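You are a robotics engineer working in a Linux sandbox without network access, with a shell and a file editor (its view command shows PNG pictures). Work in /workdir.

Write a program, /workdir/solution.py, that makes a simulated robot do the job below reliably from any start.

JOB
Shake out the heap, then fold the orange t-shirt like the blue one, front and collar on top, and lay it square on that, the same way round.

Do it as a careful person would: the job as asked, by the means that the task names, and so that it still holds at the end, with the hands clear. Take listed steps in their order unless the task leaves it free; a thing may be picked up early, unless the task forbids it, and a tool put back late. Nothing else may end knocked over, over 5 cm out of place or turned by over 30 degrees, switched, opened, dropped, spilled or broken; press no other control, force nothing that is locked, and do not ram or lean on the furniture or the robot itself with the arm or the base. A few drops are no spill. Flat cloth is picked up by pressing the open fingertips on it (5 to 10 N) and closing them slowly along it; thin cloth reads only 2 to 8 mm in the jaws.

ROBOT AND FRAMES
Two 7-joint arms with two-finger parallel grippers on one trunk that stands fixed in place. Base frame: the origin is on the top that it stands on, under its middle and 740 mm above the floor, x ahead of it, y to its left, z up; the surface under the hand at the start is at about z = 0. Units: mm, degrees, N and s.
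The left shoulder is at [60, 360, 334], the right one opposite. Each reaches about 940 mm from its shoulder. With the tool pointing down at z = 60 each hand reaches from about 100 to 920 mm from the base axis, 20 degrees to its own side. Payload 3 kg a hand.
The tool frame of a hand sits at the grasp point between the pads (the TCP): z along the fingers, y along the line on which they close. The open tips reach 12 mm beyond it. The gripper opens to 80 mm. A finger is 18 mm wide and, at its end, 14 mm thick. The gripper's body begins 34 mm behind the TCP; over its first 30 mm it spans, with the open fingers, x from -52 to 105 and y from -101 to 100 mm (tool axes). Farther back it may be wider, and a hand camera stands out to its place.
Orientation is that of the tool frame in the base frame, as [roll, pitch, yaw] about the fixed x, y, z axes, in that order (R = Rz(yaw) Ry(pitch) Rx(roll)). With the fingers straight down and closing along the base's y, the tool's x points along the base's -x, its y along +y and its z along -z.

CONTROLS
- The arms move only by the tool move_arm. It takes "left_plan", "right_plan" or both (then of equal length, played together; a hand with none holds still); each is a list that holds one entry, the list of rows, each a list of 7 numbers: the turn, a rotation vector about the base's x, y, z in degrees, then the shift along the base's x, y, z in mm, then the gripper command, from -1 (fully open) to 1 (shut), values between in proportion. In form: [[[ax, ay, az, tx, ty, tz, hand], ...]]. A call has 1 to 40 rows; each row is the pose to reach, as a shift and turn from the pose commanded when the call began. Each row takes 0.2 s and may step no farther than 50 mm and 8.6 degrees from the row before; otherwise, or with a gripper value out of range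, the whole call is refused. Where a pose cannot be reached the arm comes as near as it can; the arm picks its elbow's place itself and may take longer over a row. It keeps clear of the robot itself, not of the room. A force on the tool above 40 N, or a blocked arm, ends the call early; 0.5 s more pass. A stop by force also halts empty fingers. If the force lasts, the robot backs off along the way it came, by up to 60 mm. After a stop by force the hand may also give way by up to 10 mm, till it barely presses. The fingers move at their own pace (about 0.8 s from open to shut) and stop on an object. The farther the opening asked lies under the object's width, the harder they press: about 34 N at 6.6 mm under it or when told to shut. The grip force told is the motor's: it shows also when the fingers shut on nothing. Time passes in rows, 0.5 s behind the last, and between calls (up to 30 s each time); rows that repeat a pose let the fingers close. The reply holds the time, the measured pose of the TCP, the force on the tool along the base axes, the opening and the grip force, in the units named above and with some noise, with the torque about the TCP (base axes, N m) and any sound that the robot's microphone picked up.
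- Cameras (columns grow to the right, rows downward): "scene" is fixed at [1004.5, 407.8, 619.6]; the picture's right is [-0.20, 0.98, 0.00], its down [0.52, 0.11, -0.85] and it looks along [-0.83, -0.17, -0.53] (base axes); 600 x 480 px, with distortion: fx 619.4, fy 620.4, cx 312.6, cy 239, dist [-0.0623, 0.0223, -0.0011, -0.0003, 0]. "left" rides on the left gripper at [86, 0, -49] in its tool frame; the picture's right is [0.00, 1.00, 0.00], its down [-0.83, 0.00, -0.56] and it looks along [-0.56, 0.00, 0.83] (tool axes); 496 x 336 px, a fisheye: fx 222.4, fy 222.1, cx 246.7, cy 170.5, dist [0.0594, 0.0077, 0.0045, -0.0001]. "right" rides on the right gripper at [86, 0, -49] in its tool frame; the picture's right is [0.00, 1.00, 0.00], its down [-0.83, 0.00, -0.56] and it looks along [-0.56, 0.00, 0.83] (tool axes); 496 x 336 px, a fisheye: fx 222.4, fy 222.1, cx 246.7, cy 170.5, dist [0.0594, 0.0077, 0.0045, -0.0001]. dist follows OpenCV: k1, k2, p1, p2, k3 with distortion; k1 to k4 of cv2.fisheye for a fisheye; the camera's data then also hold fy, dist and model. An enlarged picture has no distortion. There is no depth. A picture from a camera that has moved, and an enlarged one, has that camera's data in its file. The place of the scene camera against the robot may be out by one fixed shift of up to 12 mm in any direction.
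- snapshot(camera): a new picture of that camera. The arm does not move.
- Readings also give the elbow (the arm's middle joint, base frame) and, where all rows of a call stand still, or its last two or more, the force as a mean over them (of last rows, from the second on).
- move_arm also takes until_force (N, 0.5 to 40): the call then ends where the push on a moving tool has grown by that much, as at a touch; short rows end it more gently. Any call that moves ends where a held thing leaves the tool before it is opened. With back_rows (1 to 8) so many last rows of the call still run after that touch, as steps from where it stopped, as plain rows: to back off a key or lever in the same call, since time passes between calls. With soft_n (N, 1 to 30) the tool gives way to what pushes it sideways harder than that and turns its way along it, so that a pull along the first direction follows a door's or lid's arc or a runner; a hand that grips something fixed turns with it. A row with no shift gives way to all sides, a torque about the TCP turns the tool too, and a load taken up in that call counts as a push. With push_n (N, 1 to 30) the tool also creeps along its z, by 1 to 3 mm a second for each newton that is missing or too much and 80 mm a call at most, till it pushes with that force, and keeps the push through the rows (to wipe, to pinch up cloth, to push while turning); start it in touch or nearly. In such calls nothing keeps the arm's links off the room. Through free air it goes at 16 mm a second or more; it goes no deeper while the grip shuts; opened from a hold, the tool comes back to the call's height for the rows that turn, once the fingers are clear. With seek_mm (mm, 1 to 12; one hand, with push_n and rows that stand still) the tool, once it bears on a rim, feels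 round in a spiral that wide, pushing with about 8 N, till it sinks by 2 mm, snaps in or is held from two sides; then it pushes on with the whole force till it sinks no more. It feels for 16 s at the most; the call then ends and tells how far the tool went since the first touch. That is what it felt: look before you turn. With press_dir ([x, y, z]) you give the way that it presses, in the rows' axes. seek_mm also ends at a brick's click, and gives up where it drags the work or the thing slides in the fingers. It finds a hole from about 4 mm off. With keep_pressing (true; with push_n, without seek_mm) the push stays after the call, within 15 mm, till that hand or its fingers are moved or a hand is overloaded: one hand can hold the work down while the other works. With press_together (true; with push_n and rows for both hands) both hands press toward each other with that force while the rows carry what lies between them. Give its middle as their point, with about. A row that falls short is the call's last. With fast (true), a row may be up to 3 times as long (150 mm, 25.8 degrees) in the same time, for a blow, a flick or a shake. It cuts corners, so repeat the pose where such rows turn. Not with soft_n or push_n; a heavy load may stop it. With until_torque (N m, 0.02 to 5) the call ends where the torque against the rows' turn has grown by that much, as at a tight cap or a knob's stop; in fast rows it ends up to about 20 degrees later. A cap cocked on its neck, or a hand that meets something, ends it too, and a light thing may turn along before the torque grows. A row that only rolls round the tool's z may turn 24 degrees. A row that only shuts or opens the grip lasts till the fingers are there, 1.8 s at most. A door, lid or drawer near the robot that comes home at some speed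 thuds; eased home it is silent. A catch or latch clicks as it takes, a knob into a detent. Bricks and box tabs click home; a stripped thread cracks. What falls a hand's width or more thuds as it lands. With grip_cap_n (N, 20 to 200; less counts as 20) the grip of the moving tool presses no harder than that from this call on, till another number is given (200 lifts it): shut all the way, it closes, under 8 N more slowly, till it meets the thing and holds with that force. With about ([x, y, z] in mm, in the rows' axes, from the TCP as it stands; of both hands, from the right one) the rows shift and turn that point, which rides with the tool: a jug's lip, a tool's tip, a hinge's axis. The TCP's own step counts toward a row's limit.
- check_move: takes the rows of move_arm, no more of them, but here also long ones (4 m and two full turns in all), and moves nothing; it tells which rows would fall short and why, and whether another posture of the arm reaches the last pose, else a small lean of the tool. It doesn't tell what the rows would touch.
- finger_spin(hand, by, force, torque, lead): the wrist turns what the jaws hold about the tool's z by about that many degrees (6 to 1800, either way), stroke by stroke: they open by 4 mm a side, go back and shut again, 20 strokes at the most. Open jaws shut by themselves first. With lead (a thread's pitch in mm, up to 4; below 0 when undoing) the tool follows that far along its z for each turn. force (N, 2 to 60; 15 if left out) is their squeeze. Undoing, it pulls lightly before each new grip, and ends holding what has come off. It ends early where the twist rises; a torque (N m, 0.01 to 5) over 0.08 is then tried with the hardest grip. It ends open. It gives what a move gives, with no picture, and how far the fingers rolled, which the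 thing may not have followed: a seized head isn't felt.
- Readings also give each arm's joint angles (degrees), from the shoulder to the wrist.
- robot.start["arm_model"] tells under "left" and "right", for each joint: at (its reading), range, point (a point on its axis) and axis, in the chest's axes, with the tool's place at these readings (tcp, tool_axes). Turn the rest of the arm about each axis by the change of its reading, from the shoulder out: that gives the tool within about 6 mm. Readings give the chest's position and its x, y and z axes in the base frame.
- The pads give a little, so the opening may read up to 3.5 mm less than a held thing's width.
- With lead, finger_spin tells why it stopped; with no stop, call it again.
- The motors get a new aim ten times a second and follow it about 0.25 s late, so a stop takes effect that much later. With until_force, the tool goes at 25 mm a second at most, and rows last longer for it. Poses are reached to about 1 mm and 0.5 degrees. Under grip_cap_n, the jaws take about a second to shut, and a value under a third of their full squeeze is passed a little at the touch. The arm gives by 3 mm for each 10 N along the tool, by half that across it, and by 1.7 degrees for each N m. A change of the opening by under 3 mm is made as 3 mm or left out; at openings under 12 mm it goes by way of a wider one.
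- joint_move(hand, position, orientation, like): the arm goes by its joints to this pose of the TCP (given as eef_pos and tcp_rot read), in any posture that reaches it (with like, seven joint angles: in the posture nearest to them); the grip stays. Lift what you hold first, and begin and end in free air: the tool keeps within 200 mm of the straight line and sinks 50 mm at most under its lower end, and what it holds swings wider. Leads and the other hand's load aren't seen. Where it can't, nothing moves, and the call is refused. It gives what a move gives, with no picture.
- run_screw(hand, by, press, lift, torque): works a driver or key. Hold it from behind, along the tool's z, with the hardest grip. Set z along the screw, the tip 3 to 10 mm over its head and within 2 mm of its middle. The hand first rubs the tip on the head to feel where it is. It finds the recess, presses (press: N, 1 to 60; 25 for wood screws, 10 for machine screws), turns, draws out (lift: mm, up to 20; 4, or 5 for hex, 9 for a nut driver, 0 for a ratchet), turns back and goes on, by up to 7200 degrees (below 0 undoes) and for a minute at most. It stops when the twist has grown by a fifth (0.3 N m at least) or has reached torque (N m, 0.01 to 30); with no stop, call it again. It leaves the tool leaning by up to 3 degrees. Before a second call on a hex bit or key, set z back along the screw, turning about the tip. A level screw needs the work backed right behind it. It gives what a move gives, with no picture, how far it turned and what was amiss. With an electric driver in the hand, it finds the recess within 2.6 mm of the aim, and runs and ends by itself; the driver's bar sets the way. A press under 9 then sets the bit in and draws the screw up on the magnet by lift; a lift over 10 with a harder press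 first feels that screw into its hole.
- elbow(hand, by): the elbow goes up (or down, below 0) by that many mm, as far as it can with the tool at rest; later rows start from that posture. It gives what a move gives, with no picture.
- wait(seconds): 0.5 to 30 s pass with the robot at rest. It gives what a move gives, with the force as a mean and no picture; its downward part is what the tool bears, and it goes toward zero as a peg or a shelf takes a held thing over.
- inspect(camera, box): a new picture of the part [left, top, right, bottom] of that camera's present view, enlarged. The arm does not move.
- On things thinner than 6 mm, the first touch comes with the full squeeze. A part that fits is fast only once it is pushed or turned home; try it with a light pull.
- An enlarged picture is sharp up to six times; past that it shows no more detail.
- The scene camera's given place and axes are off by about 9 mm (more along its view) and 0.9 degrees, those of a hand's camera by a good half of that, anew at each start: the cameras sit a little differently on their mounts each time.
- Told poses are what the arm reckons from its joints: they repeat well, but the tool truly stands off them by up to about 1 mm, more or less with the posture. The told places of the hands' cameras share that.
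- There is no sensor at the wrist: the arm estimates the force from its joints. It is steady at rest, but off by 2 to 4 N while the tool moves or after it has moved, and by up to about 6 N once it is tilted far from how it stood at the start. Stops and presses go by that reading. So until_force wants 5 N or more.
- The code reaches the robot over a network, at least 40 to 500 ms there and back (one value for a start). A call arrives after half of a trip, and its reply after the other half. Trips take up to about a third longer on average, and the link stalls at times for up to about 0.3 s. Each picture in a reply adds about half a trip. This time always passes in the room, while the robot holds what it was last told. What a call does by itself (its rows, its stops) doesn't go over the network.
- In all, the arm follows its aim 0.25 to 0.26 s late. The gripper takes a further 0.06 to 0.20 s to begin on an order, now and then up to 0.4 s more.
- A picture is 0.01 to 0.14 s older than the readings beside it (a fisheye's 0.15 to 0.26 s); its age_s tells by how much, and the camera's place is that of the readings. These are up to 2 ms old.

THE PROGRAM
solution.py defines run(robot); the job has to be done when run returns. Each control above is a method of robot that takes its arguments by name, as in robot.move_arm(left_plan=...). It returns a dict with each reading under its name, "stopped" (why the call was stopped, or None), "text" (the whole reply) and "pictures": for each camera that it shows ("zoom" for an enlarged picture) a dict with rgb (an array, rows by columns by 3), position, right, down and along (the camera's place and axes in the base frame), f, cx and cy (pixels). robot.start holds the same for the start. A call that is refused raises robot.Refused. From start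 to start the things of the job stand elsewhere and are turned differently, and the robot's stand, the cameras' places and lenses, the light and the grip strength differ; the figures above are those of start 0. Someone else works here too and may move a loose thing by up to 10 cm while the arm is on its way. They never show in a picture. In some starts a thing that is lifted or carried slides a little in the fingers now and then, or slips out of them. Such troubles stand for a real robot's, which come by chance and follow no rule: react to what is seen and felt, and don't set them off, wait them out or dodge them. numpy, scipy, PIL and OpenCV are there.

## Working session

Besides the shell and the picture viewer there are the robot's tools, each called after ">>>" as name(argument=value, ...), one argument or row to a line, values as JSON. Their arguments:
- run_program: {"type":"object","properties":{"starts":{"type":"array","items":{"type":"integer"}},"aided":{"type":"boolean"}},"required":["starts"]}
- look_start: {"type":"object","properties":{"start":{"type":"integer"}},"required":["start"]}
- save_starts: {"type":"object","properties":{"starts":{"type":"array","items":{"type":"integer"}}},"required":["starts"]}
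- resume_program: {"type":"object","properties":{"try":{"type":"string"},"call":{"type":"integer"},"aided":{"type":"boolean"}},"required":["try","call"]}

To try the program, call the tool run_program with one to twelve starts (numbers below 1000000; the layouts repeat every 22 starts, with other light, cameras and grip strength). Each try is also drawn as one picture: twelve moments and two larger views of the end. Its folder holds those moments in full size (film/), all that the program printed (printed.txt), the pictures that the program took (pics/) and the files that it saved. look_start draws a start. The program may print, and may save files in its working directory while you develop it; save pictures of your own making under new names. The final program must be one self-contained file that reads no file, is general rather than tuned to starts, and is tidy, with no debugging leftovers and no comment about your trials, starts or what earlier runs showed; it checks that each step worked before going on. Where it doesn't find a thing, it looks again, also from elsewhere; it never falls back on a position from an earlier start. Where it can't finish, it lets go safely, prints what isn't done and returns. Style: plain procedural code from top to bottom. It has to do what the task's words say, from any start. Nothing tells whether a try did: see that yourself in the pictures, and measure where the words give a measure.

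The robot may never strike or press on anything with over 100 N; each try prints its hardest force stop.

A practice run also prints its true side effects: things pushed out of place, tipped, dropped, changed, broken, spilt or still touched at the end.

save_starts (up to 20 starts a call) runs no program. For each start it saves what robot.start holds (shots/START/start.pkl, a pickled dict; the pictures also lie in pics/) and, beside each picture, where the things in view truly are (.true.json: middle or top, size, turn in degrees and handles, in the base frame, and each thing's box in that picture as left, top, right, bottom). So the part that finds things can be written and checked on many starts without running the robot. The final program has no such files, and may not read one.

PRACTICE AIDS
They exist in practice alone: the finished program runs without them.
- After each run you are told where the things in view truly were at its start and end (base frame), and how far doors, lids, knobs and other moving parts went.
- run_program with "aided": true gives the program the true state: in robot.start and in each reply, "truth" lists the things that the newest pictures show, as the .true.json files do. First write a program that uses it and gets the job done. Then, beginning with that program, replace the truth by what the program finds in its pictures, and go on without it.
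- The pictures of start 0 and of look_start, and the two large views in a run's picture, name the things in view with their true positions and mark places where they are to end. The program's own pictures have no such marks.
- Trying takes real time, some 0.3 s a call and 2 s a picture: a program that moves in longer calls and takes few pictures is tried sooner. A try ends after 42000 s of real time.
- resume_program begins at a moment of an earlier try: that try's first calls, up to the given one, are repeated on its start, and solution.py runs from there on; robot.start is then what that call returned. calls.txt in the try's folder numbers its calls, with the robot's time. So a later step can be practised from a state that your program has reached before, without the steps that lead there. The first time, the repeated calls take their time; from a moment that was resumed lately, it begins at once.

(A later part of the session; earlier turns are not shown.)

```bash
cd /workdir && cat dev/parts/1_head.py dev/parts/2_*.py
```

```text
"""Shakes out the orange t-shirt, folds it like the blue one and lays it square on that.

The shirt is passed from tip to tip till it hangs by its sleeves, then laid face down by its hem. Its
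sleeves and the hem's corners are folded in, it is lifted by the shoulders and laid onto the pile in an
S, front and collar on top. Every step is chosen from a new picture, so a step that failed is simply done again.

Places on the table are complex numbers, x + iy in mm. A frame is a pair (origin, direction).
A pose of a hand is [x, y, z, yaw, lean x, lean y, opening]: at yaw 0 the fingers close along y with
the camera on the robot's side, and the wrist leans by so many degrees toward x and y.
"""
import cv2
import numpy as np
from scipy.optimize import least_squares
from scipy.spatial import ConvexHull
from scipy.spatial.transform import Rotation

HANDS = ("left", "right")
OTHER = {"left": "right", "right": "left"}
SIDE = {"left": 1, "right": -1}
SHOULDER = {"left": 60 + 360j, "right": 60 - 360j}
SHOULDER_Z, UPPER_ARM, FOREARM = 334, 327, 393
CAMERA = np.array([86.0, 0, -49])
PARK = {h: np.array([460, 570 * SIDE[h], 340, -50 * SIDE[h], 0, 0, 80.0]) for h in HANDS}
# Balls (x, y, z, radius) that enclose a hand, in its tool frame, and the trunk, in the base frame.
HAND_BALLS = np.array([[0, y, -68, 36] for y in (-70, -35, 0, 35, 70)]
                      + [[0, 0, z, r] for z, r in ((-120, 50), (-165, 52), (-207, 58), (-245, 52))]
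                      + [[86, 0, -52, 27], [0, 30, -15, 20], [0, -30, -15, 20]], float)
TRUNK_BALLS = np.array([[0, 0, z, 55 if z < 160 else 25] for z in range(30, 800, 55)], float)
# The lowest points of a shut hand, and the way in which they move as it opens.
UNDERSIDE = np.array([[0, -14, 12], [0, 14, 12], [100, 0, -34]] + [[x, y, -36] for x in (-25, 25) for y in (-90, -45, 45, 90)])
JAWS = np.sign(UNDERSIDE) * [0, 1, 0] * (UNDERSIDE[:, 2:] > 0)
# At this height of the tool its fingertips press on thin cloth but just miss the bare table.
PINCH_Z = 13.4

# Half outlines: the real part runs toward the collar, the imaginary part to the side.
TOP = [-13, -1 + 46j, -27 + 100j, -42 + 140j, -58 + 170j]
SLEEVE = [-100 + 218j, -170 + 185j, -168 + 146j]
HEM = [0, 143j, -70 + 143j]
FOLDED = [87, 94 + 43j, 64 + 84j, -84 + 77j, -95]
COLLAR = np.array([70 - 50j, 55 - 39j, 44 - 25j, 38, 44 + 25j, 55 + 39j, 70 + 50j])
# How far from the shirt's middle its sides are folded, and how far below its top the shoulders are held.
FOLD_LINE, INSET = 89, 35
# How far the shirt hangs down from one tip, from two tips and from its hem.
TIP_DROP, TIPS_DROP, HEM_DROP = 420, 305, 362
# How far apart the hands hold the hem, and how far they like to draw back with it.
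HEM_SPAN, HEM_ROOM = 256, 400
# What it costs, in mm of that way, to lay the chest on the pile.
PILE_COST = 70
LAST_Z = 40
GRIP_ANGLES = 90 + np.arange(-120, 121, 15)
ROUNDS = 60

CELL = 2.5
GRID = np.arange(-100, 950, CELL)[:, None] + 1j * np.arange(-850, 850, CELL)

now = {}
scene = {}


# ---------------------------------------------------------------- plane geometry

def unit(v):
    return v / (np.abs(v) + 1e-9)


def heading(degrees):
    return np.exp(1j * np.radians(degrees))


def pair_angle(v):
    """Direction of v in degrees, counted so that 90 (from the right hand to the left) is the middle."""
    return (np.angle(v, deg=True) + 90) % 360 - 90


def over(x):
    return np.maximum(x, 0)


def place(frame, local):
    return frame[0] + frame[1] * local


def local(frame, p):
    return (p - frame[0]) / frame[1]


def in_space(p, z):
    return np.stack(np.broadcast_arrays(np.real(p), np.imag(p), z), -1)


def flat(xy):
    return xy[..., 0] + 1j * xy[..., 1]


def length(v):
    return np.linalg.norm(v, axis=-1, keepdims=True) + 1e-9


def mirrored(half):
    """The whole outline, from the end of one half round to the end of the other."""
    half = np.array(half, complex)
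    return np.r_[half[half.imag > 0][::-1].conj(), half]


def convex_sides(corners):
    sides = ConvexHull(np.c_[corners.real, corners.imag]).equations
    return flat(sides), -sides[:, 2]


def outside(sides, p):
    """How far p lies outside a convex shape (below 0: inside)."""
    return ((np.asarray(p)[..., None] * sides[0].conj()).real - sides[1]).max(-1)


def off_pile(p):
    return outside(convex_sides(place(scene["pile"], mirrored(FOLDED))), p)


def height(p, slope=45):
    """Height of what cloth at p lies on; beside the pile it slopes down to the table."""
    return scene["pile_top"] * np.clip(1 - off_pile(p) / slope, 0, 1)


# ---------------------------------------------------------------- the arms

def pose(p, z, yaw, lean=0, opening=0):
    return np.stack(np.broadcast_arrays(np.real(p), np.imag(p), z, yaw, np.real(lean), np.imag(lean), opening), -1) * 1.0


def lean_of(poses):
    return flat(poses[..., 4:])


def leaning(lean):
    return Rotation.from_rotvec(in_space(1j * lean, 0).reshape(-1, 3), degrees=True)


def tool_axes(poses):
    """The tool's x, y and z as rows."""
    yaw = heading(poses[..., 3])
    upright = np.stack([in_space(-yaw, 0), in_space(1j * yaw, 0), in_space(0 * yaw, -1)], -2)
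    return upright @ leaning(lean_of(poses)).inv().as_matrix().reshape(upright.shape)


def turn_of(poses):
    return Rotation.from_matrix(tool_axes(poses).swapaxes(-1, -2))


def across(v, axis):
    v = v - (v * axis).sum(-1, keepdims=True) * axis
    return v / length(v)


def wrist(h, poses):
    """The wrist's middle and the flange, as seen from the shoulder."""
    slant = heading(abs(lean_of(poses)))
    up = in_space(unit(lean_of(poses)) * slant.imag, slant.real)
    flange = poses[..., :3] + 210 * up - in_space(SHOULDER[h], SHOULDER_Z)
    return flange - 88 * across(flange, up), flange


def elbow(middle):
    """Where the elbow stands over an arm whose wrist has this middle."""
    reach = length(middle)
    along = (UPPER_ARM**2 + reach**2 - FOREARM**2) / (2 * reach)
    return middle / reach * along + across(np.eye(3)[2], middle / reach) * np.sqrt(over(UPPER_ARM**2 - along**2))


def leaned(h, poses):
    """The poses, leaning just enough to keep the wrist in easy reach and off the trunk, and the elbow off a wall behind.

    Near the table the jaws stay level.
    """
    tried = np.repeat(poses[..., None, :], 28, -2)
    radial, yaw, free = flat(tried) - SHOULDER[h], heading(tried[..., 3]), 1.5 * over(tried[..., 2] - 20)
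    near = np.hypot(abs(radial), tried[..., 2] + 210 - SHOULDER_Z) < 620
    lean = lean_of(tried) + np.arange(0, 56, 2) * np.where(near, unit(unit(radial) + 2), -unit(radial))
    lean = np.clip((lean / yaw).real, -12 - free, 24 + free) + 1j * np.clip((lean / yaw).imag, -free, free)
    tried[..., 4], tried[..., 5] = (lean * yaw).real, (lean * yaw).imag
    middle, flange = wrist(h, tried)
    strain = over(228 - length(middle)[..., 0]) + over(length(middle)[..., 0] - 690) + over(265 - abs(flat(flange)))
    strain += over(-(flat(elbow(middle)) / unit(flat(middle))).real - 85) + over(190 - abs(flat(middle) + SHOULDER[h]))
    return np.take_along_axis(tried, strain.round().argmin(-1)[..., None, None], -2)[..., 0, :]


def arm_balls(h, poses):
    w = wrist(h, poses)[0]
    bend = elbow(w)
    links = [bend + (w - bend) * k for k in np.linspace(0, 1, 6)] + [bend * k for k in (0, 0.35, 0.7)]
    links += [0 * w - [0, 0, down] for down in (90, 180, 270)] + [w + in_space(-60j * SIDE[h] * unit(flat(w)), 0)]
    centres = np.concatenate([poses[..., None, :3] + HAND_BALLS[:, :3] @ tool_axes(poses),
                              np.stack(links, -2) + in_space(SHOULDER[h], SHOULDER_Z)], -2)
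    return centres, np.r_[HAND_BALLS[:, 3], 84, 84, 80, 76, 70, 66, [70] * 3, 80, 80, 90, 78]


def clearance(a, b):
    apart = np.linalg.norm(a[0][..., :, None, :] - b[0][..., None, :, :], axis=-1)
    return (apart - a[1][:, None] - b[1]).min((-1, -2))


def shut_hands():
    return [h for h in HANDS if now[h][6] == 0]


def room(poses, others=None):
    """The least margin, in mm, of these poses to the arms' limits, the trunk, the pile and each other.

    Unless others tells where it is, a hand without poses is taken to hold still if shut, else to park.
    """
    others = others or {**PARK, **{h: now[h] for h in shut_hands()}}
    poses = {h: leaned(h, p) for h, p in poses.items()}
    balls = {h: arm_balls(h, poses.get(h, others[h])) for h in HANDS}
    margins = [clearance(balls["left"], balls["right"])]
    for h, p in poses.items():
        middle, flange = wrist(h, p)
        reach = length(middle)[..., 0]
        twist = SIDE[h] * (np.angle(flat(flange), deg=True) - p[..., 3]) - 45
        margins += [2 * (reach - 214), 2 * (706 - reach), 3 * (155 - abs(twist)), abs(flat(middle) + SHOULDER[h]) - 170,
                    clearance((balls[h][0], np.minimum(balls[h][1], 62)), (TRUNK_BALLS[:, :3], TRUNK_BALLS[:, 3])) - 8]
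        if "pile" in scene:
            low = p[..., None, :3] + (UNDERSIDE + JAWS * p[..., None, 6:] / 2) @ tool_axes(p)
            margins.append(8 * (low[..., 2] - height(flat(low), 18) + 2).min(-1))
    return np.min(np.broadcast_arrays(*margins), 0)


def take_bearings(hands):
    """Takes the measured poses as those from which the next rows are counted."""
    for h in hands:
        side, _, fingers = Rotation.from_euler("xyz", now["reply"][h + "_tcp_rot"], degrees=True).as_matrix().T
        lean = -unit(flat(fingers)) * np.degrees(np.arctan2(abs(flat(fingers)), -fingers[2]))
        middle = -90 * SIDE[h]
        yaw = middle + np.angle(-flat(leaning(-lean).apply(side)[0]) / heading(middle), deg=True)
        opening = min(now["reply"][h + "_opening"], 80)
        now[h] = np.r_[now["reply"][h + "_eef_pos"], yaw, lean.real, lean.imag, opening * (opening > 20)]


def rows_through(ways, speed):
    """Rows from the present poses through the waypoints, in steps of at most speed mm."""
    stops = {h: np.vstack([now[h], leaned(h, np.array(way, ndmin=2))]) for h, way in ways.items()}
    legs = np.array([np.diff(s, axis=0) for s in stops.values()])
    need = np.maximum(length(legs[..., :3]) / speed, length(legs[..., 3:6]) / (speed / 6))
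    counts = np.ceil(need.max(0)[:, 0]).astype(int)
    rows = {}
    for h, s in stops.items():
        rows[h] = np.vstack([np.linspace(a, b, n + 1)[1:] for a, b, n in zip(s, s[1:], counts)])
        rows[h][:, 6] = np.repeat(s[1:, 6], counts)
    return rows


def go(ways, speed=45, may_stop=False, anyway=False, **options):
    """Moves the hands through their waypoints; raises RuntimeError where that does not come off."""
    rows = rows_through(rows_through(ways, speed), speed * 1.08)
    if not anyway and room(rows, now).min() < min(-8, room({h: now[h] for h in rows}, now) - 2):
        raise RuntimeError("no room for the move")
    for first in range(0, len(next(iter(rows.values()))), 40):
        plans = {}
        for h in rows:
            part = rows[h][first:first + 40]
            turns = (turn_of(part) * turn_of(now[h]).inv()).as_rotvec(degrees=True)
            plans[h + "_plan"] = [np.c_[turns, part[:, :3] - now[h][:3], 1 - part[:, 6] / 40].tolist()]
        now["reply"] = reply = now["robot"].move_arm(**plans, **options, fast=speed > 45)
        now.update({h: rows[h][:first + 40][-1] for h in rows})
        if reply["stopped"] or any(length(now[h][:3] - reply[h + "_eef_pos"]) > 12 for h in rows):
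            take_bearings(rows)
            if not may_stop:
                raise RuntimeError(reply["stopped"] or "a hand fell short")


def arc(h, start, goal):
    """Waypoints that lead round the arm's own shoulder, well above the table."""
    way = np.linspace(start, goal, 4 + int(length((goal - start)[:4])[0] / 60))
    ends = flat(way[[0, -1]]) - SHOULDER[h]
    p = SHOULDER[h] + np.linspace(*abs(ends), len(way)) * np.exp(1j * np.linspace(*np.angle(ends), len(way)))
    return np.vstack([pose(p, np.maximum(way[:, 2], 150), way[:, 3], lean_of(way), goal[6])[1:-1], goal])


def swing(h, goal):
    """Takes an empty hand to this pose by its joints, with the elbow straight above the arm."""
    w, flange = wrist(h, goal)
    reach, bearing = length(w)[0], np.angle(flat(flange), deg=True)
    raised = np.degrees(np.arcsin(w[2] / reach) + np.arccos((UPPER_ARM**2 + reach**2 - FOREARM**2) / (2 * UPPER_ARM * reach)))
    bend = 206.7 - np.degrees(np.arccos((UPPER_ARM**2 + FOREARM**2 - reach**2) / (2 * UPPER_ARM * FOREARM)))
    joints = np.array([-SIDE[h] * bearing, 75.4 - raised, 0, bend, 0, 104.6 + raised - bend, SIDE[h] * (goal[3] - bearing)])
    try:
        now["reply"] = now["robot"].joint_move(hand=h, position=goal[:3].tolist(), like=joints.tolist(),
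                                               orientation=turn_of(goal).as_euler("xyz", degrees=True).tolist())
    except now["robot"].Refused:
        return go({h: arc(h, now[h], goal)}, 100)
    take_bearings([h])
    if length(now[h][:3] - goal[:3]) > 12:
        raise RuntimeError(now["reply"]["stopped"] or "a hand fell short")


def travel(goals):
    """Takes the empty hands to these poses, in an order that keeps them apart. An empty hand with none parks."""
    def merit(order):
        places, least = dict(now), 25
        for h, goal in order:
            least = min(least, room({h: arc(h, places[h], goal)}, places).min())
            places[h] = goal
        return least - 3 * len(order)

    moves = [(h, leaned(h, goals.get(h, PARK[h]))) for h in HANDS if h not in shut_hands()]
    moves = sorted(((h, goal) for h, goal in moves if length((goal - now[h])[:6]) > 8), key=lambda m: m[0] in goals)
    orders = [moves, moves[::-1]]
    orders += [[(h, PARK[h]) for h, _ in order[-count:]] + order for order in orders for count in (1, 2)]
    for h, goal in max(orders, key=merit):
        swing(h, goal)
```

```bash
cd /workdir && ls dev/parts; cat dev/parts/2_*.py | wc -l; cat dev/parts/3_*.py
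```

```text
1_head.py
2_arms.py
3_sight.py
4_cloth.py
5_spread.py
6_fold.py
186
# ---------------------------------------------------------------- seeing

def camera_axes(picture):
    return np.array([picture["right"], picture["down"], picture["along"]], float).T


def corrected(picture):
    """The picture with its camera's place and axes put right."""
    error, axes = scene["camera_error"][HANDS.index(picture["hand"])], camera_axes(picture)
    right, down, along = (axes @ Rotation.from_rotvec(error[3:], degrees=True).as_matrix()).T
    return {**picture, "position": picture["position"] + axes @ error[:3], "right": right, "down": down, "along": along}


def from_above(picture, z, grid=GRID):
    """The logarithm of a hand camera's colours at the grid's places; nan where it does not see them."""
    x, y, depth = np.moveaxis((in_space(grid, z) - picture["position"]) @ camera_axes(picture), -1, 0)
    angle = np.arctan2(np.hypot(x, y), depth)
    spread = angle * np.polyval([*picture["dist"][3::-1], 1], angle**2) / (np.hypot(x, y) + 1e-9)
    u, v = picture["cx"] + picture["f"] * x * spread, picture["cy"] + picture["fy"] * y * spread
    rgb = cv2.GaussianBlur(picture["rgb"].astype("f4"), (0, 0), 0.6)
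    colours = np.log(cv2.remap(rgb, u.astype("f4"), v.astype("f4"), cv2.INTER_LINEAR) + 4)
    clear_of_fingers = v < picture["cy"] + 58 + picture["shut"] * np.clip(1.3 * (abs(u - picture["cx"]) - 45), 0, 55)
    colours[~(clear_of_fingers & (v > 1) & (u > 1) & (u < rgb.shape[1] - 2) & (angle < 1.02))] = np.nan
    return colours


def warmth(colours):
    return colours[..., 0] - colours[..., 2]


def redness(colours):
    return colours[..., 0] - 1.5 * colours[..., 1] + 0.5 * colours[..., 2]


def pale(colours):
    warm = cv2.GaussianBlur(warmth(colours), (0, 0), 0.7)
    return cleaned((warm < 0.55) & (warm > -0.05) & ~grown(warm < -0.2, 8), 4)


def disc(mm):
    return cv2.getStructuringElement(cv2.MORPH_ELLIPSE, (2 * round(mm / CELL) + 1,) * 2)


def grown(mask, mm):
    return cv2.dilate(mask.astype("u1"), disc(mm)) > 0


def cleaned(mask, mm):
    return cv2.morphologyEx(mask.astype("u1"), cv2.MORPH_OPEN, disc(mm)) > 0


def value_at(image, p):
    cell = (np.asarray(p) - GRID[0, 0]) / CELL
    return image[np.clip(np.rint(cell.real).astype(int), 0, GRID.shape[0] - 1),
                 np.clip(np.rint(cell.imag).astype(int), 0, GRID.shape[1] - 1)]


def area(mask):
    return mask.sum() * CELL**2


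def blobs(mask):
    """The mask's separate parts with their holes filled, the largest first."""
    contours = cv2.findContours(mask.astype("u1"), cv2.RETR_EXTERNAL, cv2.CHAIN_APPROX_NONE)[0]
    return [cv2.drawContours(np.zeros(mask.shape, "u1"), [c], 0, 1, -1) > 0
            for c in sorted(contours, key=cv2.contourArea, reverse=True)[:4]]


def even_outline(corners, smooth=1):
    """Points about 6 mm apart along a closed polygon, with their outward normals."""
    corners = np.r_[corners, corners[0]]
    way = np.r_[0, np.cumsum(abs(np.diff(corners)))]
    points = np.interp(np.linspace(0, way[-1], max(int(way[-1] / 6), 8), endpoint=False), way, corners)
    normals = unit(np.roll(points, -smooth) - np.roll(points, smooth)) / 1j
    return points, normals * np.sign((points.conj() * normals).real.sum())


def outline(mask):
    contour = max(cv2.findContours(mask.astype("u1"), cv2.RETR_EXTERNAL, cv2.CHAIN_APPROX_NONE)[0], key=len)
    points, normals = even_outline(GRID[contour[:, 0, 1], contour[:, 0, 0]], 2)
    return points + normals * CELL / 2, normals


def pattern(half):
    """The points and normals of a symmetric piece of outline that is open at its near end."""
    corners = mirrored(half)
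    points, normals = even_outline(corners)
    return part_of((points, normals), (abs(points.real - corners[-1].real) > 1) | (abs(points.imag) > corners[-1].imag))


def part_of(edge, chosen):
    return edge[0][chosen], edge[1][chosen]


def misfit(edge, model, frame):
    """Distances between seen points (rows) and model points (columns); large where they face apart."""
    facing = (edge[1][:, None] / (model[1] * frame[1])).real
    return abs(edge[0][:, None] - place(frame, model[0])) + 100 * over(0.85 - facing)


def refine(edge, model, frame):
    """Slides and turns the frame till the model lies on the nearest parts of the seen edge."""
    origin, direction = frame
    for reach in (16, 12, 9, 7, 5, 5):
        distances = misfit(edge, model, (origin, direction))
        nearest, weight = distances.argmin(1), np.exp(-(distances.min(1) / reach) ** 2 / 4)
        points, normals = place((origin, direction), model[0][nearest]), model[1][nearest] * direction
        pivot = np.average(points, weights=weight + 1e-9)
        slopes = np.c_[normals.real, normals.imag, (1j * (points - pivot) / normals).real / 100] * weight[:, None]
        gaps = ((edge[0] - points) / normals).real * weight
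        x, y, turn = np.linalg.solve(slopes.T @ slopes + 0.3 * np.eye(3), slopes.T @ gaps)
        origin = pivot + x + 1j * y + (origin - pivot) * np.exp(1j * turn / 100)
        direction = direction * np.exp(1j * turn / 100)
    return origin, direction


def fits(edge, model, directions, count):
    """Frames in which the model lies on much of the seen edge, found by voting."""
    found, middle = [], edge[0].mean()
    for direction in directions:
        i, j = np.nonzero((edge[1][:, None] / (model[1] * direction)).real > 0.96)
        cells = (edge[0][i] - model[0][j] * direction - middle) / 6 + 100 + 100j
        votes = np.histogram2d(cells.real, cells.imag, 200, [[0, 200]] * 2)[0]
        votes = cv2.GaussianBlur(votes, (0, 0), 1)
        x, y = np.unravel_index(votes.argmax(), votes.shape)
        found.append((votes.max(), middle + 6 * (x - 99.5 + 1j * (y - 99.5)), direction))
    peaks = []
    for _, origin, direction in sorted(found, key=lambda f: -f[0]):
        if all(abs(origin - o) + 200 * abs(direction - d) > 60 for o, d in peaks):
            peaks.append((origin, direction))
    return [refine(edge, model, frame) for frame in peaks[:count]]


def matched(edge, model, frame, tolerance=8):
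    """For each model point, how well (0 to 1) the seen edge runs through it."""
    return np.exp(-(over(misfit(edge, model, frame).min(0) - 3) / tolerance) ** 2)


def grain_matches(pictures):
    """Pairs of rays (two picture numbers, two directions in their cameras) that meet the same wood grain."""
    grains = []
    for picture in pictures:
        colours = from_above(picture, 0)
        wood = (warmth(colours) > 0.35) & (redness(colours) < 0.27)
        grey = np.nan_to_num(colours.mean(-1), nan=4)
        grain = cv2.GaussianBlur(grey, (0, 0), 0.5) - cv2.GaussianBlur(grey, (0, 0), 4)
        grain /= np.sqrt(cv2.GaussianBlur(grain**2, (0, 0), 8) + 1e-4)
        wood &= (abs(GRID.real - 380) < 430) & (abs(GRID.imag) < 680)
        grains.append((np.clip(128 + 45 * grain, 0, 255).astype("u1"), ~grown(~wood, 28)))
    pairs = []
    for i, j in zip(*np.triu_indices(len(pictures), 1)):
        both = (grains[i][1] & grains[j][1]).astype("u1")
        spots = cv2.goodFeaturesToTrack(grains[i][0], 150, 0.01, 12, mask=both, blockSize=15)
        for u, v in [] if spots is None else spots[:, 0].astype(int):
            window, patch = grains[j][0][v - 21:v + 22, u - 21:u + 22], grains[i][0][v - 13:v + 14, u - 13:u + 14]
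            score = cv2.matchTemplate(window, patch, cv2.TM_CCOEFF_NORMED)
            a, b = np.unravel_index(score.argmax(), score.shape)
            if score[a, b] < 0.55 or min(a, b) < 1 or max(a, b) > 15:
                continue
            peak = score[a - 1:a + 2, b - 1:b + 2]
            da, db = np.gradient(peak)
            mixed = (da[1, 2] - da[1, 0]) / 2
            bend = [[np.diff(peak[:, 1], 2)[0], mixed], [mixed, np.diff(peak[1], 2)[0]]]
            if np.linalg.eigvalsh(bend).max() < -0.015:
                shift = CELL * flat([a - 8, b - 8] - np.linalg.solve(bend, [da[1, 1], db[1, 1]]))
                rays = [(in_space(p, 0) - pictures[k]["position"]) @ camera_axes(pictures[k])
                        for k, p in ((i, GRID[v, u]), (j, GRID[v, u] + shift))]
                pairs.append([i, j, *rays[0], *rays[1]])
    return np.array(pairs).reshape(-1, 8)


def calibrate(pictures):
    """Finds how the hand cameras sit on their mounts, so that all pictures agree on the table's grain."""
    def disagreement(error, pairs, scale):
        scene["camera_error"] = error.reshape(2, 6)
        views = [corrected(p) for p in pictures]
        places, axes = np.array([v["position"] for v in views]), np.array([camera_axes(v) for v in views])
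        hits = []
        for k, ray in ((pairs[:, 0].astype(int), pairs[:, 2:5]), (pairs[:, 1].astype(int), pairs[:, 5:])):
            ray = np.einsum("nij,nj->ni", axes[k], ray)
            hits.append(places[k, :2] - ray[:, :2] * places[k, 2:] / ray[:, 2:])
        return np.r_[(hits[0] - hits[1]).ravel() / scale, error / np.tile([4, 4, 6, 0.5, 0.5, 0.5], 2)]

    scene["camera_error"] = np.zeros((2, 6))
    for scale in (3, 1):
        pairs = grain_matches([corrected(p) for p in pictures])
        best = least_squares(disagreement, scene["camera_error"].ravel(), loss="cauchy", args=(pairs, scale))
        scene["camera_error"] = best.x.reshape(2, 6)


def median_seen(views):
    """The median over the views that see a place; 0 where none does."""
    views = np.sort(views, 0)
    count = np.isfinite(views).sum(0, keepdims=True)
    middle = [np.take_along_axis(views, k, 0)[0] for k in (over(count - 1) // 2, count // 2)]
    return np.nan_to_num(np.mean(middle, 0))


def find_pile(pictures):
    """Finds the blue shirt, its height from the pictures' parallax and its collar from outline and seam."""
    model, guess = even_outline(mirrored(FOLDED)), 30
    views = [from_above(p, guess) for p in pictures]
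    best = (0.6, None)
    for blob in blobs(cleaned(median_seen([warmth(v) for v in views]) < -0.1, 10)):
        edge = outline(blob)
        for frame in fits(edge, model, heading(np.arange(0, 360, 5)), 1):
            best = max(best, (matched(edge, model, frame).mean(), blob), key=lambda b: b[0])
    if best[1] is None:
        return False
    near = grown(best[1], 25)
    whole = [k for k, v in enumerate(views) if np.isfinite(v[near]).all()
             and 0.85 < area(near & (warmth(v) < -0.1)) / area(best[1]) < 1.2]
    if not whole:
        return False
    slopes, places = [[0, 0, 0.05]], [0.05 * guess]
    for k in whole:
        middle, eye = GRID[near & (warmth(views[k]) < -0.1)].mean(), np.array(pictures[k]["position"])
        lean = (flat(eye) - middle) / (eye[2] - guess)
        slopes += [[1, 0, -lean.real], [0, 1, -lean.imag]]
        places += [(middle - lean * guess).real, (middle - lean * guess).imag]
    x, y, z = np.linalg.lstsq(slopes, places, rcond=None)[0]
    scene["pile_top"] = z + 13
    colours = median_seen([from_above(pictures[k], z + 8) for k in whole])
    edge = outline(blobs(cleaned(near & (warmth(colours) < -0.1), 10))[0])
    grey = cv2.GaussianBlur(colours.mean(-1), (0, 0), 1)

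    def likeness(frame):
        seam = value_at(grey, place(frame, COLLAR - 14)) - value_at(grey, place(frame, COLLAR))
        return matched(edge, model, frame, 4).mean() + 3 * np.median(seam)

    first = fits(edge, model, heading(np.arange(0, 360, 5)), 1)[0]
    scene["pile"] = max((refine(edge, model, (x + 1j * y, first[1] * 1j**k)) for k in range(4)), key=likeness)
    return True


def find_table(pictures):
    """Finds the table's four edges. One that does not show clearly is put just beyond what stands on it."""
    slopes = []
    for colours in (from_above(p, 0) for p in pictures):
        tints = cv2.GaussianBlur(np.dstack([warmth(colours), 2 * redness(colours), colours.mean(-1) / 2]), (0, 0), 1.3)
        slopes.append(np.gradient(tints, CELL, axis=(0, 1)))
    slope = flat(np.moveaxis(median_seen(slopes), 0, -1))
    strength = length(abs(slope))[..., 0]
    steep = strength > 0.002
    weight = np.minimum(strength[steep] / 0.006, 1) * CELL**2 / 12
    slope, points = slope[steep] / strength[steep][:, None], GRID[steep]
    standing = np.r_[list(SHOULDER.values()), place(scene["pile"], mirrored(FOLDED))]

    def edge_toward(normal):
        nearest = (standing / normal).real.max()
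        beyond = (points / normal).real - nearest
        square_on = ((slope / normal).real ** 2).sum(1) ** 2
        lengths = np.bincount((beyond[beyond > 0] / 4).astype(int), (weight * square_on)[beyond > 0], 400)
        lengths = np.convolve(lengths, np.ones(3), "same") - np.convolve(lengths, np.ones(21) / 7, "same")
        return lengths.max(), nearest + (4 * lengths.argmax() + 2 if lengths.max() > 280 else 45)

    def sides(angle):
        return np.array([edge_toward(heading(angle) * 1j**k) for k in range(4)])

    angle = max(np.arange(0, 90, 1.5), key=lambda a: sides(a)[:, 0].sum())
    angle = max(angle + np.arange(-1, 1.1, 0.5), key=lambda a: sides(a)[:, 0].sum())
    scene["table"] = heading(angle) * 1j ** np.arange(4), sides(angle)[:, 1]


def follow_pile(pictures):
    """Keeps the pile's place up to date from as much of its edge as shows."""
    points, normals = [], []
    for picture in pictures:
        colours = from_above(picture, scene["pile_top"] - 5)
        blue = cleaned((warmth(colours) < -0.1) & (abs(GRID - scene["pile"][0]) < 260), 5)
        blue &= outside(scene["table"], GRID) < 20
        for blob in blobs(blue):
            p, n = outline(blob)
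            beside = value_at(colours, p + 9 * n)
            free = (redness(beside) < scene["wood"] + 0.1) & (warmth(beside) > 0.5) & (area(blob) > 1500)
            points, normals = np.r_[points, p[free]], np.r_[normals, n[free]]
    if len(points) > 40:
        edge, model = (points, normals), even_outline(mirrored(FOLDED))
        frames = fits(edge, model, scene["pile"][1] * heading(np.arange(-40, 41, 5)), 1)
        frames.append(refine(edge, model, scene["pile"]))
        shares = [matched(edge, model, frame, 4).mean() for frame in frames]
        if max(shares) > 0.45:
            scene["pile"] = frames[int(shares[1] > shares[0] - 0.1)]


def find_shirt(colours):
    """What a view from above shows of the orange shirt, or None."""
    on_table = (outside(scene["table"], GRID) < -3) & (abs(GRID) > 70)
    for h in HANDS:
        on_table &= abs(GRID - SHOULDER[h]) > 105
    red, warm = (cv2.GaussianBlur(tint(colours), (0, 0), 0.7) for tint in (redness, warmth))
    wood = on_table & (warm > 0.5) & (red < 0.27)
    if area(wood) < 5000:
        return None
    scene["wood"] = np.median(red[wood])
    orange = cleaned(on_table & (red > scene["wood"] + 0.125) & (warm > red + 0.33), 2.5)
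    parts = blobs(orange)
    if not parts or area(parts[0]) < 4000:
        return None
    near = grown(parts[0], 40)
    daisy = pale(colours) & near & (outside(convex_sides(GRID[orange & near]), GRID) < 0)
    mask = blobs(orange | grown(daisy, 4))[0]
    return {"mask": mask, "edge": outline(mask), "print": GRID[daisy & mask], "middle": GRID[mask].mean(),
            "whole": np.isfinite(red[grown(mask, 10)]).all()}


def eye(p, z, yaw, tilt=22):
    """The pose that puts a hand's camera at this place, looking nearly straight down."""
    poses = pose(p, z, yaw, tilt * heading(yaw), 80)
    poses[..., :3] -= CAMERA @ tool_axes(poses)
    return poses


def snap(hands):
    now["robot"].wait(seconds=0.5)
    return [{**now["robot"].snapshot(camera=h)["pictures"][h], "hand": h, "shut": h in shut_hands()} for h in hands]


def survey(turn=0):
    """Looks over the whole table from six places; gives the middle of the orange shirt, or None."""
    pictures = []
    for p, z, yaw, tilt in ((400 + 200j, 620, 0, 22), (430 + 400j, 500, -80, 22), (520 + 230j, 520, -165, 30)):
        travel({h: eye(p.real + 1j * SIDE[h] * (p.imag + 2 * turn), z, SIDE[h] * (yaw + turn), tilt) for h in HANDS})
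        pictures += snap(HANDS)
    calibrate(pictures)
    pictures = [corrected(p) for p in pictures]
    if not find_pile(pictures):
        return None
    find_table(pictures)
    shirt = find_shirt(median_seen([from_above(p, 4) for p in pictures]))
    return shirt and shirt["middle"]


def glance(p, z=520):
    """Looks down on p with an empty hand; gives what shows of the shirt, or None."""
    choices = []
    for h in HANDS:
        if h not in shut_hands():
            poses = eye(p, z, -90 * SIDE[h] + np.arange(-120, 121, 15))
            effort = abs(poses[:, 3] - now[h][3]) + abs(p - SHOULDER[h]) - 30 * np.minimum(room({h: poses}), 25)
            effort += 40 * abs(lean_of(leaned(h, poses)) - lean_of(poses))
            choices.append((effort.min(), h, poses[effort.argmin()]))
    _, h, goal = min(choices, key=lambda c: c[0])
    travel({h: goal})
    picture = corrected(snap([h])[0])
    follow_pile([picture])
    shirt = find_shirt(from_above(picture, height(p) + 18 if scene["lay"][0] == "folded" else height(GRID) + 4))
    if shirt:
        scene["shirt"] = shirt["middle"]
    return shirt


def look():
    """Looks at the shirt where it is thought to lie, and again till all of it is in view."""
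    for z in (540, 580, 620):
        shirt = glance(scene["shirt"], z)
        if shirt and shirt["whole"]:
            break
    return shirt
```

```bash
cd /workdir && cat dev/parts/4_*.py dev/parts/5_*.py
```

```text
# ---------------------------------------------------------------- handling cloth

def holding(hands, middle, z, angle, span=0, roll=10):
    """Poses of shut hands that stand span apart along angle, with their cameras outward.

    The wrists of hands that are close together roll apart, unless the arm is bent too sharply for that.
    """
    poses = {}
    for h in hands:
        outward = SIDE[h] * heading(angle)
        p = middle + outward * span / 2
        lean = (len(hands) == 2) * (np.asarray(span) < 200) * np.clip((abs(p - SHOULDER[h]) + z - 390) / 8, 0, roll)
        poses[h] = pose(p, np.maximum(z, height(p, 5) + 22), angle - 90 - 90 * SIDE[h], outward * lean)
    return poses


def descent(h, grip, opening, inward, levels):
    """Poses so far above a pinch, with the jaws open and the finger on the inward side over the grip."""
    p = flat(grip) - inward * opening / 2
    lean = lean_of(leaned(h, pose(p, PINCH_Z, grip[..., 3], lean_of(grip))))
    z = PINCH_Z + 0.15 * abs(lean) + scene["pile_top"] * (off_pile(p) < -5)
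    return pose(p[..., None], z[..., None] + levels, grip[..., 3:4], lean[..., None], opening)


def pinch_room(grips, opening, inward=0):
    return room({h: descent(h, grip, opening, inward, [135, 60, 0]) for h, grip in grips.items()}).min(-1)


def holds(h, least=0.7):
    return h in shut_hands() and least < now["reply"][h + "_opening"]


def check_hold(hands):
    for h in hands:
        if not holds(h):
            raise RuntimeError(f"the {h} hand holds no cloth")


def pinch(grips, opening, inward=0, least=1.5):
    """Presses the open fingertips on the cloth and shuts them slowly; the one on the inward side stands still."""
    above = {h: descent(h, grip, opening, inward, [135, 42]) for h, grip in grips.items()}
    middle = np.mean([flat(p) for p in [*grips.values(), *(now[h] for h in shut_hands())]])
    aside = {h: unit(flat(grip) - middle) * over(150 - abs(flat(grip) - middle)) for h, grip in grips.items()}
    if pinch_room(grips, opening, inward) < -8:
        raise RuntimeError("no room for the pinch")
    travel({h: way[0] + pose(aside[h], 0, 0) for h, way in above.items()})
    go(above, 100)
    gaps = np.r_[np.linspace(opening, 12, 5), 0, 0]
    for h, grip in grips.items():
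        on_pile = above[h][1, 2] > 80
        way = descent(h, grip, opening, inward, [25, 20, 15, 10, 6, 4, 2] + [0, -2, -4] * int(on_pile))
        for deeper in (0, 0.6, 1.2):
            go({h: way}, may_stop=True, anyway=True, until_force=9 if on_pile else 12)
            z = max(way[-1, 2] - 2, now["reply"][h + "_eef_pos"][2] - 2.2) - deeper
            go({h: pose(flat(grip) - inward * gaps / 2, z + (gaps == 0), grip[3], lean_of(way[-1]), gaps)}, may_stop=True, anyway=True)
            if holds(h, least) or z > way[6, 2] + 14:
                break
            go({h: pose(flat(now[h]), now[h][2] + np.array([4, 4, 4]), grip[3], lean_of(now[h]), opening)}, anyway=True)
    check_hold(grips)


def let_go(hands, toward, opening, stroke=0, climb=0):
    """Opens with one finger standing still, strokes the cloth's edge flat and rises."""
    shifts = toward * (opening * np.array([0.25] + [0.5] * 6) + stroke * np.array([0, 0, 0, 0.5, 1, 1, 1]))
    rises = np.array([0, 0, 0, climb / 2, climb, 50, 110])
    gaps = opening * np.array([0.5] + [1] * 6)
    keep = [0, 1, 2, 3, 4, 5, 6] if stroke > 20 else [0, 1, 2, 4, 5, 6] if stroke else [0, 1, 2, 5, 6]
    go({h: pose(flat(now[h]) + shifts, now[h][2] + rises, now[h][3], lean_of(now[h]), gaps)[keep] for h in hands}, anyway=True)


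def rise(h):
    """Lifts an open hand off the cloth, away from the other hand and the trunk."""
    aside = np.r_[0, 70 * heading(np.arange(0, 360, 45))]
    ways = pose(flat(now[h]) + np.outer(aside, [0, 1]), now[h][2] + np.array([45, 120]), now[h][3], lean_of(now[h]), 34)
    go({h: ways[np.argmax(np.minimum(room({h: ways[:, 1]}, now), 70) - abs(aside) / 10)]}, 70, anyway=True)


def set_down(hands):
    """Lowers what these hands hold, opens them and lifts them clear."""
    ways = {}
    for h in hands:
        low = min(now[h][2], height(flat(now[h])) + 45)
        lean = unit(lean_of(now[h])) * min(abs(lean_of(now[h])), 12) * (abs(flat(now["left"] - now["right"])) < 200)
        ways[h] = pose(flat(now[h]), low, now[h][3], lean, np.array([0, 34, 34, 34]))
    if ways:
        if room(rows_through(ways, 45), now).min() < 0:
            travel({})
        go(ways, anyway=True)
    for h in ways:
        rise(h)


def lift(goals, speed):
    """Peels the held shirt off what it lies on and takes it to these poses. It must not drag over the pile."""
    start, end = (np.mean([flat(poses[h]) for h in goals]) for poses in (now, goals))
    along, choices = scene["shirt"] - start, []
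    for peel in (1.2, 0.8, 0.4, 0) if off_pile(start + along * np.arange(3)).min() < -10 else (0.4, 0):
        middle = start + peel * along * np.array([0.2, 0.75, 1, 0.5, 0]) + (end - start) * np.array([0, 0, 0, 0.5, 1])
        for share in np.array([[0, 0.1, 0.4, 0.7, 1], [0.2, 0.7, 1, 1, 1]]):
            ways = {}
            for h, goal in goals.items():
                first, last = flat(now[h]) - start + 1e-6, flat(goal) - end + 1e-6
                ways[h] = now[h] + np.outer(share, goal - now[h])
                z = now[h][2] + (goal[2] - now[h][2]) * np.array([0.15, 0.5, 1, 1, 1])
                ways[h][:, :3] = in_space(middle + first * (last / first) ** share, z)
            choices.append((min(room(rows_through(ways, speed), now)[1:].min(), -2), ways))
    go(max(choices, key=lambda c: c[0])[1], speed)
    check_hold(goals)


def recover(keep_hold):
    """After a hitch: opens the hands and lifts them clear. One that holds the shirt up may keep it."""
    now["reply"] = now["robot"].wait(seconds=0.5)
    take_bearings(HANDS)
    keeper = [h for h in HANDS if keep_hold and holds(h) and now[h][2] > 120][:1]
    holders = [] if keeper else list(filter(holds, HANDS))
    for h in HANDS:
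        try:
            if h in keeper:
                scene["shirt"] = flat(now[h])
            elif h not in holders and (now[h][6] == 0 or now[h][2] < 120):
                go({h: pose(flat(now[h]), now[h][2] + np.zeros(3), now[h][3], lean_of(now[h]), 34)}, anyway=True)
                rise(h)
            if h == HANDS[-1]:
                set_down(holders)
        except (RuntimeError, now["robot"].Refused) as hitch:
            print("while letting go:", hitch)


# ---------------------------------------------------------------- choosing places

def awkward(h, p):
    """How hard it is for this hand to work at p."""
    reach = abs(p - SHOULDER[h])
    cramped = over(310 - reach) + 2 * over(280 - reach) + 3 * over(260 - abs(p - SHOULDER[OTHER[h]]))
    return cramped + over(reach - 680) + over(170 - np.real(p))


def pair_cost(frame, spot):
    """How hard it is to work with the left hand at this spot of the frame and the right one opposite."""
    askew = abs(np.angle(frame[1], deg=True))
    return awkward("left", place(frame, spot)) + awkward("right", place(frame, np.conj(spot))) + askew / 4


def crowding(frame, half, mind_pile=True):
    """The cost of a cloth of this half outline reaching onto the pile, against the arms or over the table's edge."""
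    free = [-outside(scene["table"], GRID) - 5] + [abs(GRID - s) - 105 for s in SHOULDER.values()]
    free += [off_pile(GRID) - 15] * mind_pile
    rim = even_outline(mirrored(half))[0]
    points = place((frame[0][:, None], frame[1][:, None]), np.r_[rim[::4], (rim[::12] + rim.mean()) / 2, rim.mean()])
    depth = over(-value_at(np.min(free, 0), points)).max(1)
    return 5 * depth + depth**2 / 4


def spots(xs, ys, angles, lengths=0):
    """Every combination of a place, a direction and a length."""
    return [a.ravel() for a in np.meshgrid(xs[:, None] + 1j * ys, heading(angles), lengths)]


def cheapest(cost, margin):
    """The index of the cheapest candidate that leaves the arms room (margin gives that)."""
    for chunk in np.argsort(cost)[:1600].reshape(-1, 40):
        spare = margin(chunk)
        if spare.max() > 6:
            return chunk[np.argmin(cost[chunk] + over(20 - spare) + 1e4 * (spare <= 6))]
    raise RuntimeError("no room to lay the shirt")


# ---------------------------------------------------------------- shaking out

def shake_and_lay(hands, frame, laid, cost, drop, span=0, halt=999):
    """Lifts the held shirt, shakes it and lays its free end out flat; the hands keep their hold.

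    The cheapest of the candidates is taken and given back: frame is where the free end comes to lie,
    pointing away from the hands, laid is how far they have room to draw back and drop how high they begin.
    """
    def way(k):
        away, far = frame[1][k, None], laid[k, None]
        back = np.minimum(far, [-20, -65, 25, -20, 5, 110, halt, 999])
        z = (drop + 0 * laid)[k, None] - back + [95, 95, 95, 50, 0, 0, 0, 0]
        z[..., -1] = 30 if halt < 999 else 45
        spans = span - over(span - HEM_SPAN) * np.array([0, 0, 0, 0, 0, 0.7, 1, 1])
        angle = pair_angle(away * (1j if len(hands) == 2 else -SIDE[hands[0]]))
        return holding(hands, frame[0][k, None] - away * back, z, angle, spans)

    k = cheapest(cost, lambda k: (room(way(k), PARK) + [0, 10, 10, 0, 0, 0, 0, 0]).min(-1))
    ways = way(k)
    scene["lay"] = None, None
    travel({})
    lift({h: p[0] for h, p in ways.items()}, 90)
    go({h: p[[2, 1] * 3 + [0] * 5] for h, p in ways.items()}, 135)
    go({h: p[3:-1] for h, p in ways.items()})
    scene["shirt"] = frame[0][k] - frame[1][k] * min(laid[k], 300) / 2
    check_hold(hands)
    return (frame[0][k], frame[1][k]), laid[k]


def lay_in_line(h):
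    """Lays the shirt that hangs from this hand in a line, with its lowest tip toward the other hand."""
    end, away, laid = spots(np.arange(160, 401, 20), SIDE[h] * np.arange(20, 261, 20),
                            -90 * SIDE[h] + np.arange(-45, 46, 7.5), 270)
    frame = (end + away * laid, away)
    cost = crowding(frame, [100 + 70j, -300 + 70j]) / 2 + 2 * awkward(OTHER[h], place(frame, 66)) + awkward(h, end) / 2
    cost += abs(frame[0] - 280 + 50j * SIDE[h]) / 3
    return shake_and_lay([h], frame, laid, cost, TIP_DROP)[0]


def toward_trunk(lengths, aside):
    """Candidates for a lay with both hands that ends before the trunk: frames, lengths and costs."""
    end, away, laid = spots(np.arange(110, 321, 15), np.arange(-aside, aside + 1, 15), np.arange(-45, 46, 7.5), lengths)
    return (end + away * laid, away), laid, lengths.max() - laid + 0.15 * pair_cost((end, away), 130j)


def lay_by_tips(keeper):
    """Lays out what hangs below the two held tips. The keeper holds on, the other hand lets go."""
    frame, laid, cost = toward_trunk(np.arange(100, 211, 10), 90)
    cost += crowding(frame, [12 + 150j, -90 + 170j, -190 + 170j]) + pair_cost(frame, -30 + 128j)
    span = np.clip(abs(flat(now["left"] - now["right"])), 200, 320)
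    lay, _ = shake_and_lay(HANDS, frame, laid, cost, TIPS_DROP, span)
    set_down([OTHER[keeper]])
    scene.update(lay=("by two tips", lay), shirt=place(lay, -70 - 70j * SIDE[keeper]))


def hem_lays():
    """Candidates for a lay by the hem: frames, lengths, costs and drops. If need be, the chest lies on the pile."""
    frame, laid, cost = toward_trunk(np.arange(HEM_ROOM - 135, HEM_ROOM + 1, 15), 150)
    half = [-55, 8 + 72j, -35 + 195j, -90 + 230j, -170 + 195j, -250 + 145j]
    cost += pair_cost(frame, -45 + 72j)
    for pinched, weight in ((-102 + 160j, 1), (-102 - 160j, 1), (55 - laid + 105j, 0.1), (55 - laid - 105j, 0.1)):
        cost += weight * np.minimum(*(awkward(h, place(frame, pinched)) for h in HANDS))
    beside = crowding(frame, half) + 1.3 * over(30 - off_pile(frame[0]))
    upon = crowding(frame, half, False) + PILE_COST
    for side in (1j, -1j):
        upon += 2 * over(32 + off_pile(place(frame, -35 + 72 * side))) + 2 * over(55 - off_pile(place(frame, -95 + 175 * side)))
    return frame, laid, cost + np.minimum(beside, upon), HEM_DROP + scene["pile_top"] * (upon < beside)


def daisy_ahead(lay):
    """Whether the hands that hold the hem see the daisy on the chest that lies before them."""
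    grid = place(lay, np.arange(-185, -70, CELL)[:, None] + 1j * np.arange(-70, 70, CELL))
    return any(area(pale(from_above(corrected(p), height(grid) + 4, grid))) > 400 for p in snap(HANDS))


def lay_by_hem(grips, inward):
    """Takes the hem's corners and lays the shirt out with its collar away from the robot, if that is face down."""
    pinch(grips, 28, inward)
    lay, laid = shake_and_lay(HANDS, *hem_lays(), HEM_SPAN, 220)
    if daisy_ahead(lay):
        return lay_by_tips(HANDS[int(lay[1].imag > 0)])
    taut = HEM_DROP - 22 - 0.7 * height(place(lay, -35), 5)
    back = min(laid - 12, taut)
    ends = holding(HANDS, place(lay, -np.array([back, laid])), 30, pair_angle(1j * lay[1]), HEM_SPAN)
    for h, (end, last) in ends.items():
        lean = lean_of(leaned(h, last))
        ends[h] = pose(flat(end), 20 + 0.42 * abs(lean), end[3], lean)
    go(ends)
    let_go(HANDS, -lay[1], 24, min(laid - 12 - back, 48))
    scene["lay"] = "by the hem", lay


def best_grip(h, spot, inward):
    """A grip for this spot, across the inward direction if there is room for that, and its margin."""
    grips = holding([h], spot, 0, GRIP_ANGLES)
    spare = pinch_room(grips, 40)
    k = np.argmax(np.minimum(spare, 20) - abs(GRIP_ANGLES - 90) / 30 + 5 * abs((heading(GRIP_ANGLES) / inward).real))
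    return {h: grips[h][k]}, spare[k]


def take(hands, spot, inward):
    """Pinches this spot with the first of these hands that has room; gives that hand."""
    for h in hands:
        grip, spare = best_grip(h, spot, inward)
        if spare > 0:
            pinch(grip, 40)
            return h
    raise RuntimeError("the shirt is out of reach")


def just_inside(shirt, tip):
    """A spot on the cloth just inside this point of its outline, and the direction that leads there."""
    inward = unit(GRID[shirt["mask"] & (abs(GRID - tip) < 45)].mean() - tip)
    return tip + 24 * inward, inward


def outermost(shirt, frame, around, outward, within):
    """The outline's outermost point near this place of the frame."""
    points = local(frame, shirt["edge"][0])
    return shirt["edge"][0][np.argmax((points / outward).real - 100 * over(abs(points - around) - within))]


def best_fit(shirt, model, directions):
    frame = fits(shirt["edge"], model, directions, 1)[0]
    return matched(shirt["edge"], model, frame).mean(), frame


def face_up(shirt, around):
    return np.sum(abs(shirt["print"] - around) < 70) * CELL**2 > 600


def edge_along(shirt, frame, start, direction):
    """How far the cloth reaches from a point of the frame in this direction."""
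    steps = np.arange(0, 260.0)
    on_cloth = value_at(shirt["mask"], place(frame, start + direction * steps))
    return steps[on_cloth.argmin()]


def pair_grips(shirt, frame, asides, inset):
    """Grips for both hands at these places across the frame, just inside the far edge, and their inward direction."""
    left, right = (place(frame, 1j * s - 70 - inset + edge_along(shirt, frame, 1j * s - 70, 1)) for s in asides)
    return holding(HANDS, (left + right) / 2, 0, pair_angle(left - right), abs(left - right)), 1j * unit(left - right)


def flat_hem(shirt, lay):
    """The grips for the hem's corners and their inward direction, if the hem lies flat there; else None."""
    share, frame = best_fit(shirt, pattern(HEM), lay[1] * heading(np.arange(-30, 31, 3)))
    if share < 0.865 or area(shirt["mask"]) < 39000:
        return None
    asides = [side * (np.clip(edge_along(shirt, frame, -24, 1j * side), 125, 160) - 18) for side in (1, -1)]
    return pair_grips(shirt, frame, asides, 32)


def flat_shoulders(shirt, lay):
    """The grips for the shoulders and their inward direction, if they lie flat and face down there; else None."""
    share, frame = best_fit(shirt, pattern(TOP), lay[1] * heading(np.arange(-24, 25, 3)))
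    if share < 0.8 or len(shirt["print"]) * CELL**2 > 100 or area(shirt["mask"]) < 55000:
        return None
    return pair_grips(shirt, frame, (125, -125), 32)


def lay_by_shoulders(grips, inward):
    pinch(grips, 28, inward)
    lay_by_tips("left")


def spread_by_tip(shirt, merit):
    """Lifts the shirt by the point of its outline with the most merit, then takes its lowest tip as well."""
    set_down(shut_hands())
    points, normals = shirt["edge"]
    inside = points - 24 * normals
    unsound = over(outside(scene["table"], points) + 30) + 3 * over(40 - abs(off_pile(inside) - 5))
    unsound += np.minimum(*(awkward(h, inside) for h in HANDS))
    luck = now["dice"].uniform(0, 1 + 40 * scene["hitches"], len(points))
    spot, inward = just_inside(shirt, points[np.argmax(merit - unsound + luck)])
    pass_on(take(sorted(HANDS, key=lambda h: awkward(h, spot) + abs(spot - SHOULDER[h]) / 20), spot, inward))


def pass_on(h):
    """Lays out the shirt that hangs from this hand, and takes its lowest tip with the other."""
    line = lay_in_line(h)
    shirt = glance(line[0])
    if shirt is None:
        raise RuntimeError("the shirt is out of sight")
    lay_by_tips(take([OTHER[h]], *just_inside(shirt, outermost(shirt, line, -80, 1, 220))))


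def make_way(h, spot, lay):
    """Draws the held tip aside, without pulling at this spot, till the other hand has room to take that."""
    here = flat(now[h])
    p = place((here, lay[1]), np.arange(-40, 221, 20)[:, None] + 1j * SIDE[h] * np.arange(0, 241, 20))
    p = np.r_[here, p[(abs(p - spot) < max(abs(here - spot), 200) + 15) & (SIDE[h] * ((p - spot) / lay[1]).imag > 30)]]
    aside = pose(p, 85, now[h][3])
    grips = holding([OTHER[h]], spot, 0, GRIP_ANGLES[::2])[OTHER[h]]
    spare = room({h: aside[:, None, None], OTHER[h]: descent(OTHER[h], grips, 40, 0, [135, 60, 0])}).min(-1).max(-1)
    go({h: aside[np.argmax(np.minimum(spare, 22) - abs(p - here) / 12)]}, 70)


def change_over(shirt, lay, keeper):
    """The free hand takes the far corner on the keeper's side, so that the hold moves on by one edge of the shirt."""
    for may_make_way in (True, False):
        points = shirt["edge"][0]
        merit = (local(lay, points) / (1 + 0.6j * SIDE[keeper])).real - 3 * over(140 - abs(points - flat(now[keeper])))
        spot, inward = just_inside(shirt, points[merit.argmax()])
        if best_grip(OTHER[keeper], spot, inward)[1] > 0:
            return lay_by_tips(take([OTHER[keeper]], spot, inward))
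        if may_make_way:
            make_way(keeper, spot, lay)
            shirt = look() or shirt
    return spread_by_tip(shirt, merit)


def spread_further(shirt, lay):
    """Goes on from a lay by two tips: both hands take the hem or the shoulders if those lie flat, else one takes a corner."""
    for find, lay_out in ((flat_hem, lay_by_hem), (flat_shoulders, lay_by_shoulders)):
        grips = find(shirt, lay)
        if grips and pinch_room(grips[0], 28, grips[1]) > -3:
            return set_down(shut_hands()) if shut_hands() else lay_out(*grips)
    if shut_hands():
        return change_over(shirt, lay, shut_hands()[0])
    return spread_by_tip(shirt, local(lay, shirt["edge"][0]).real)
```

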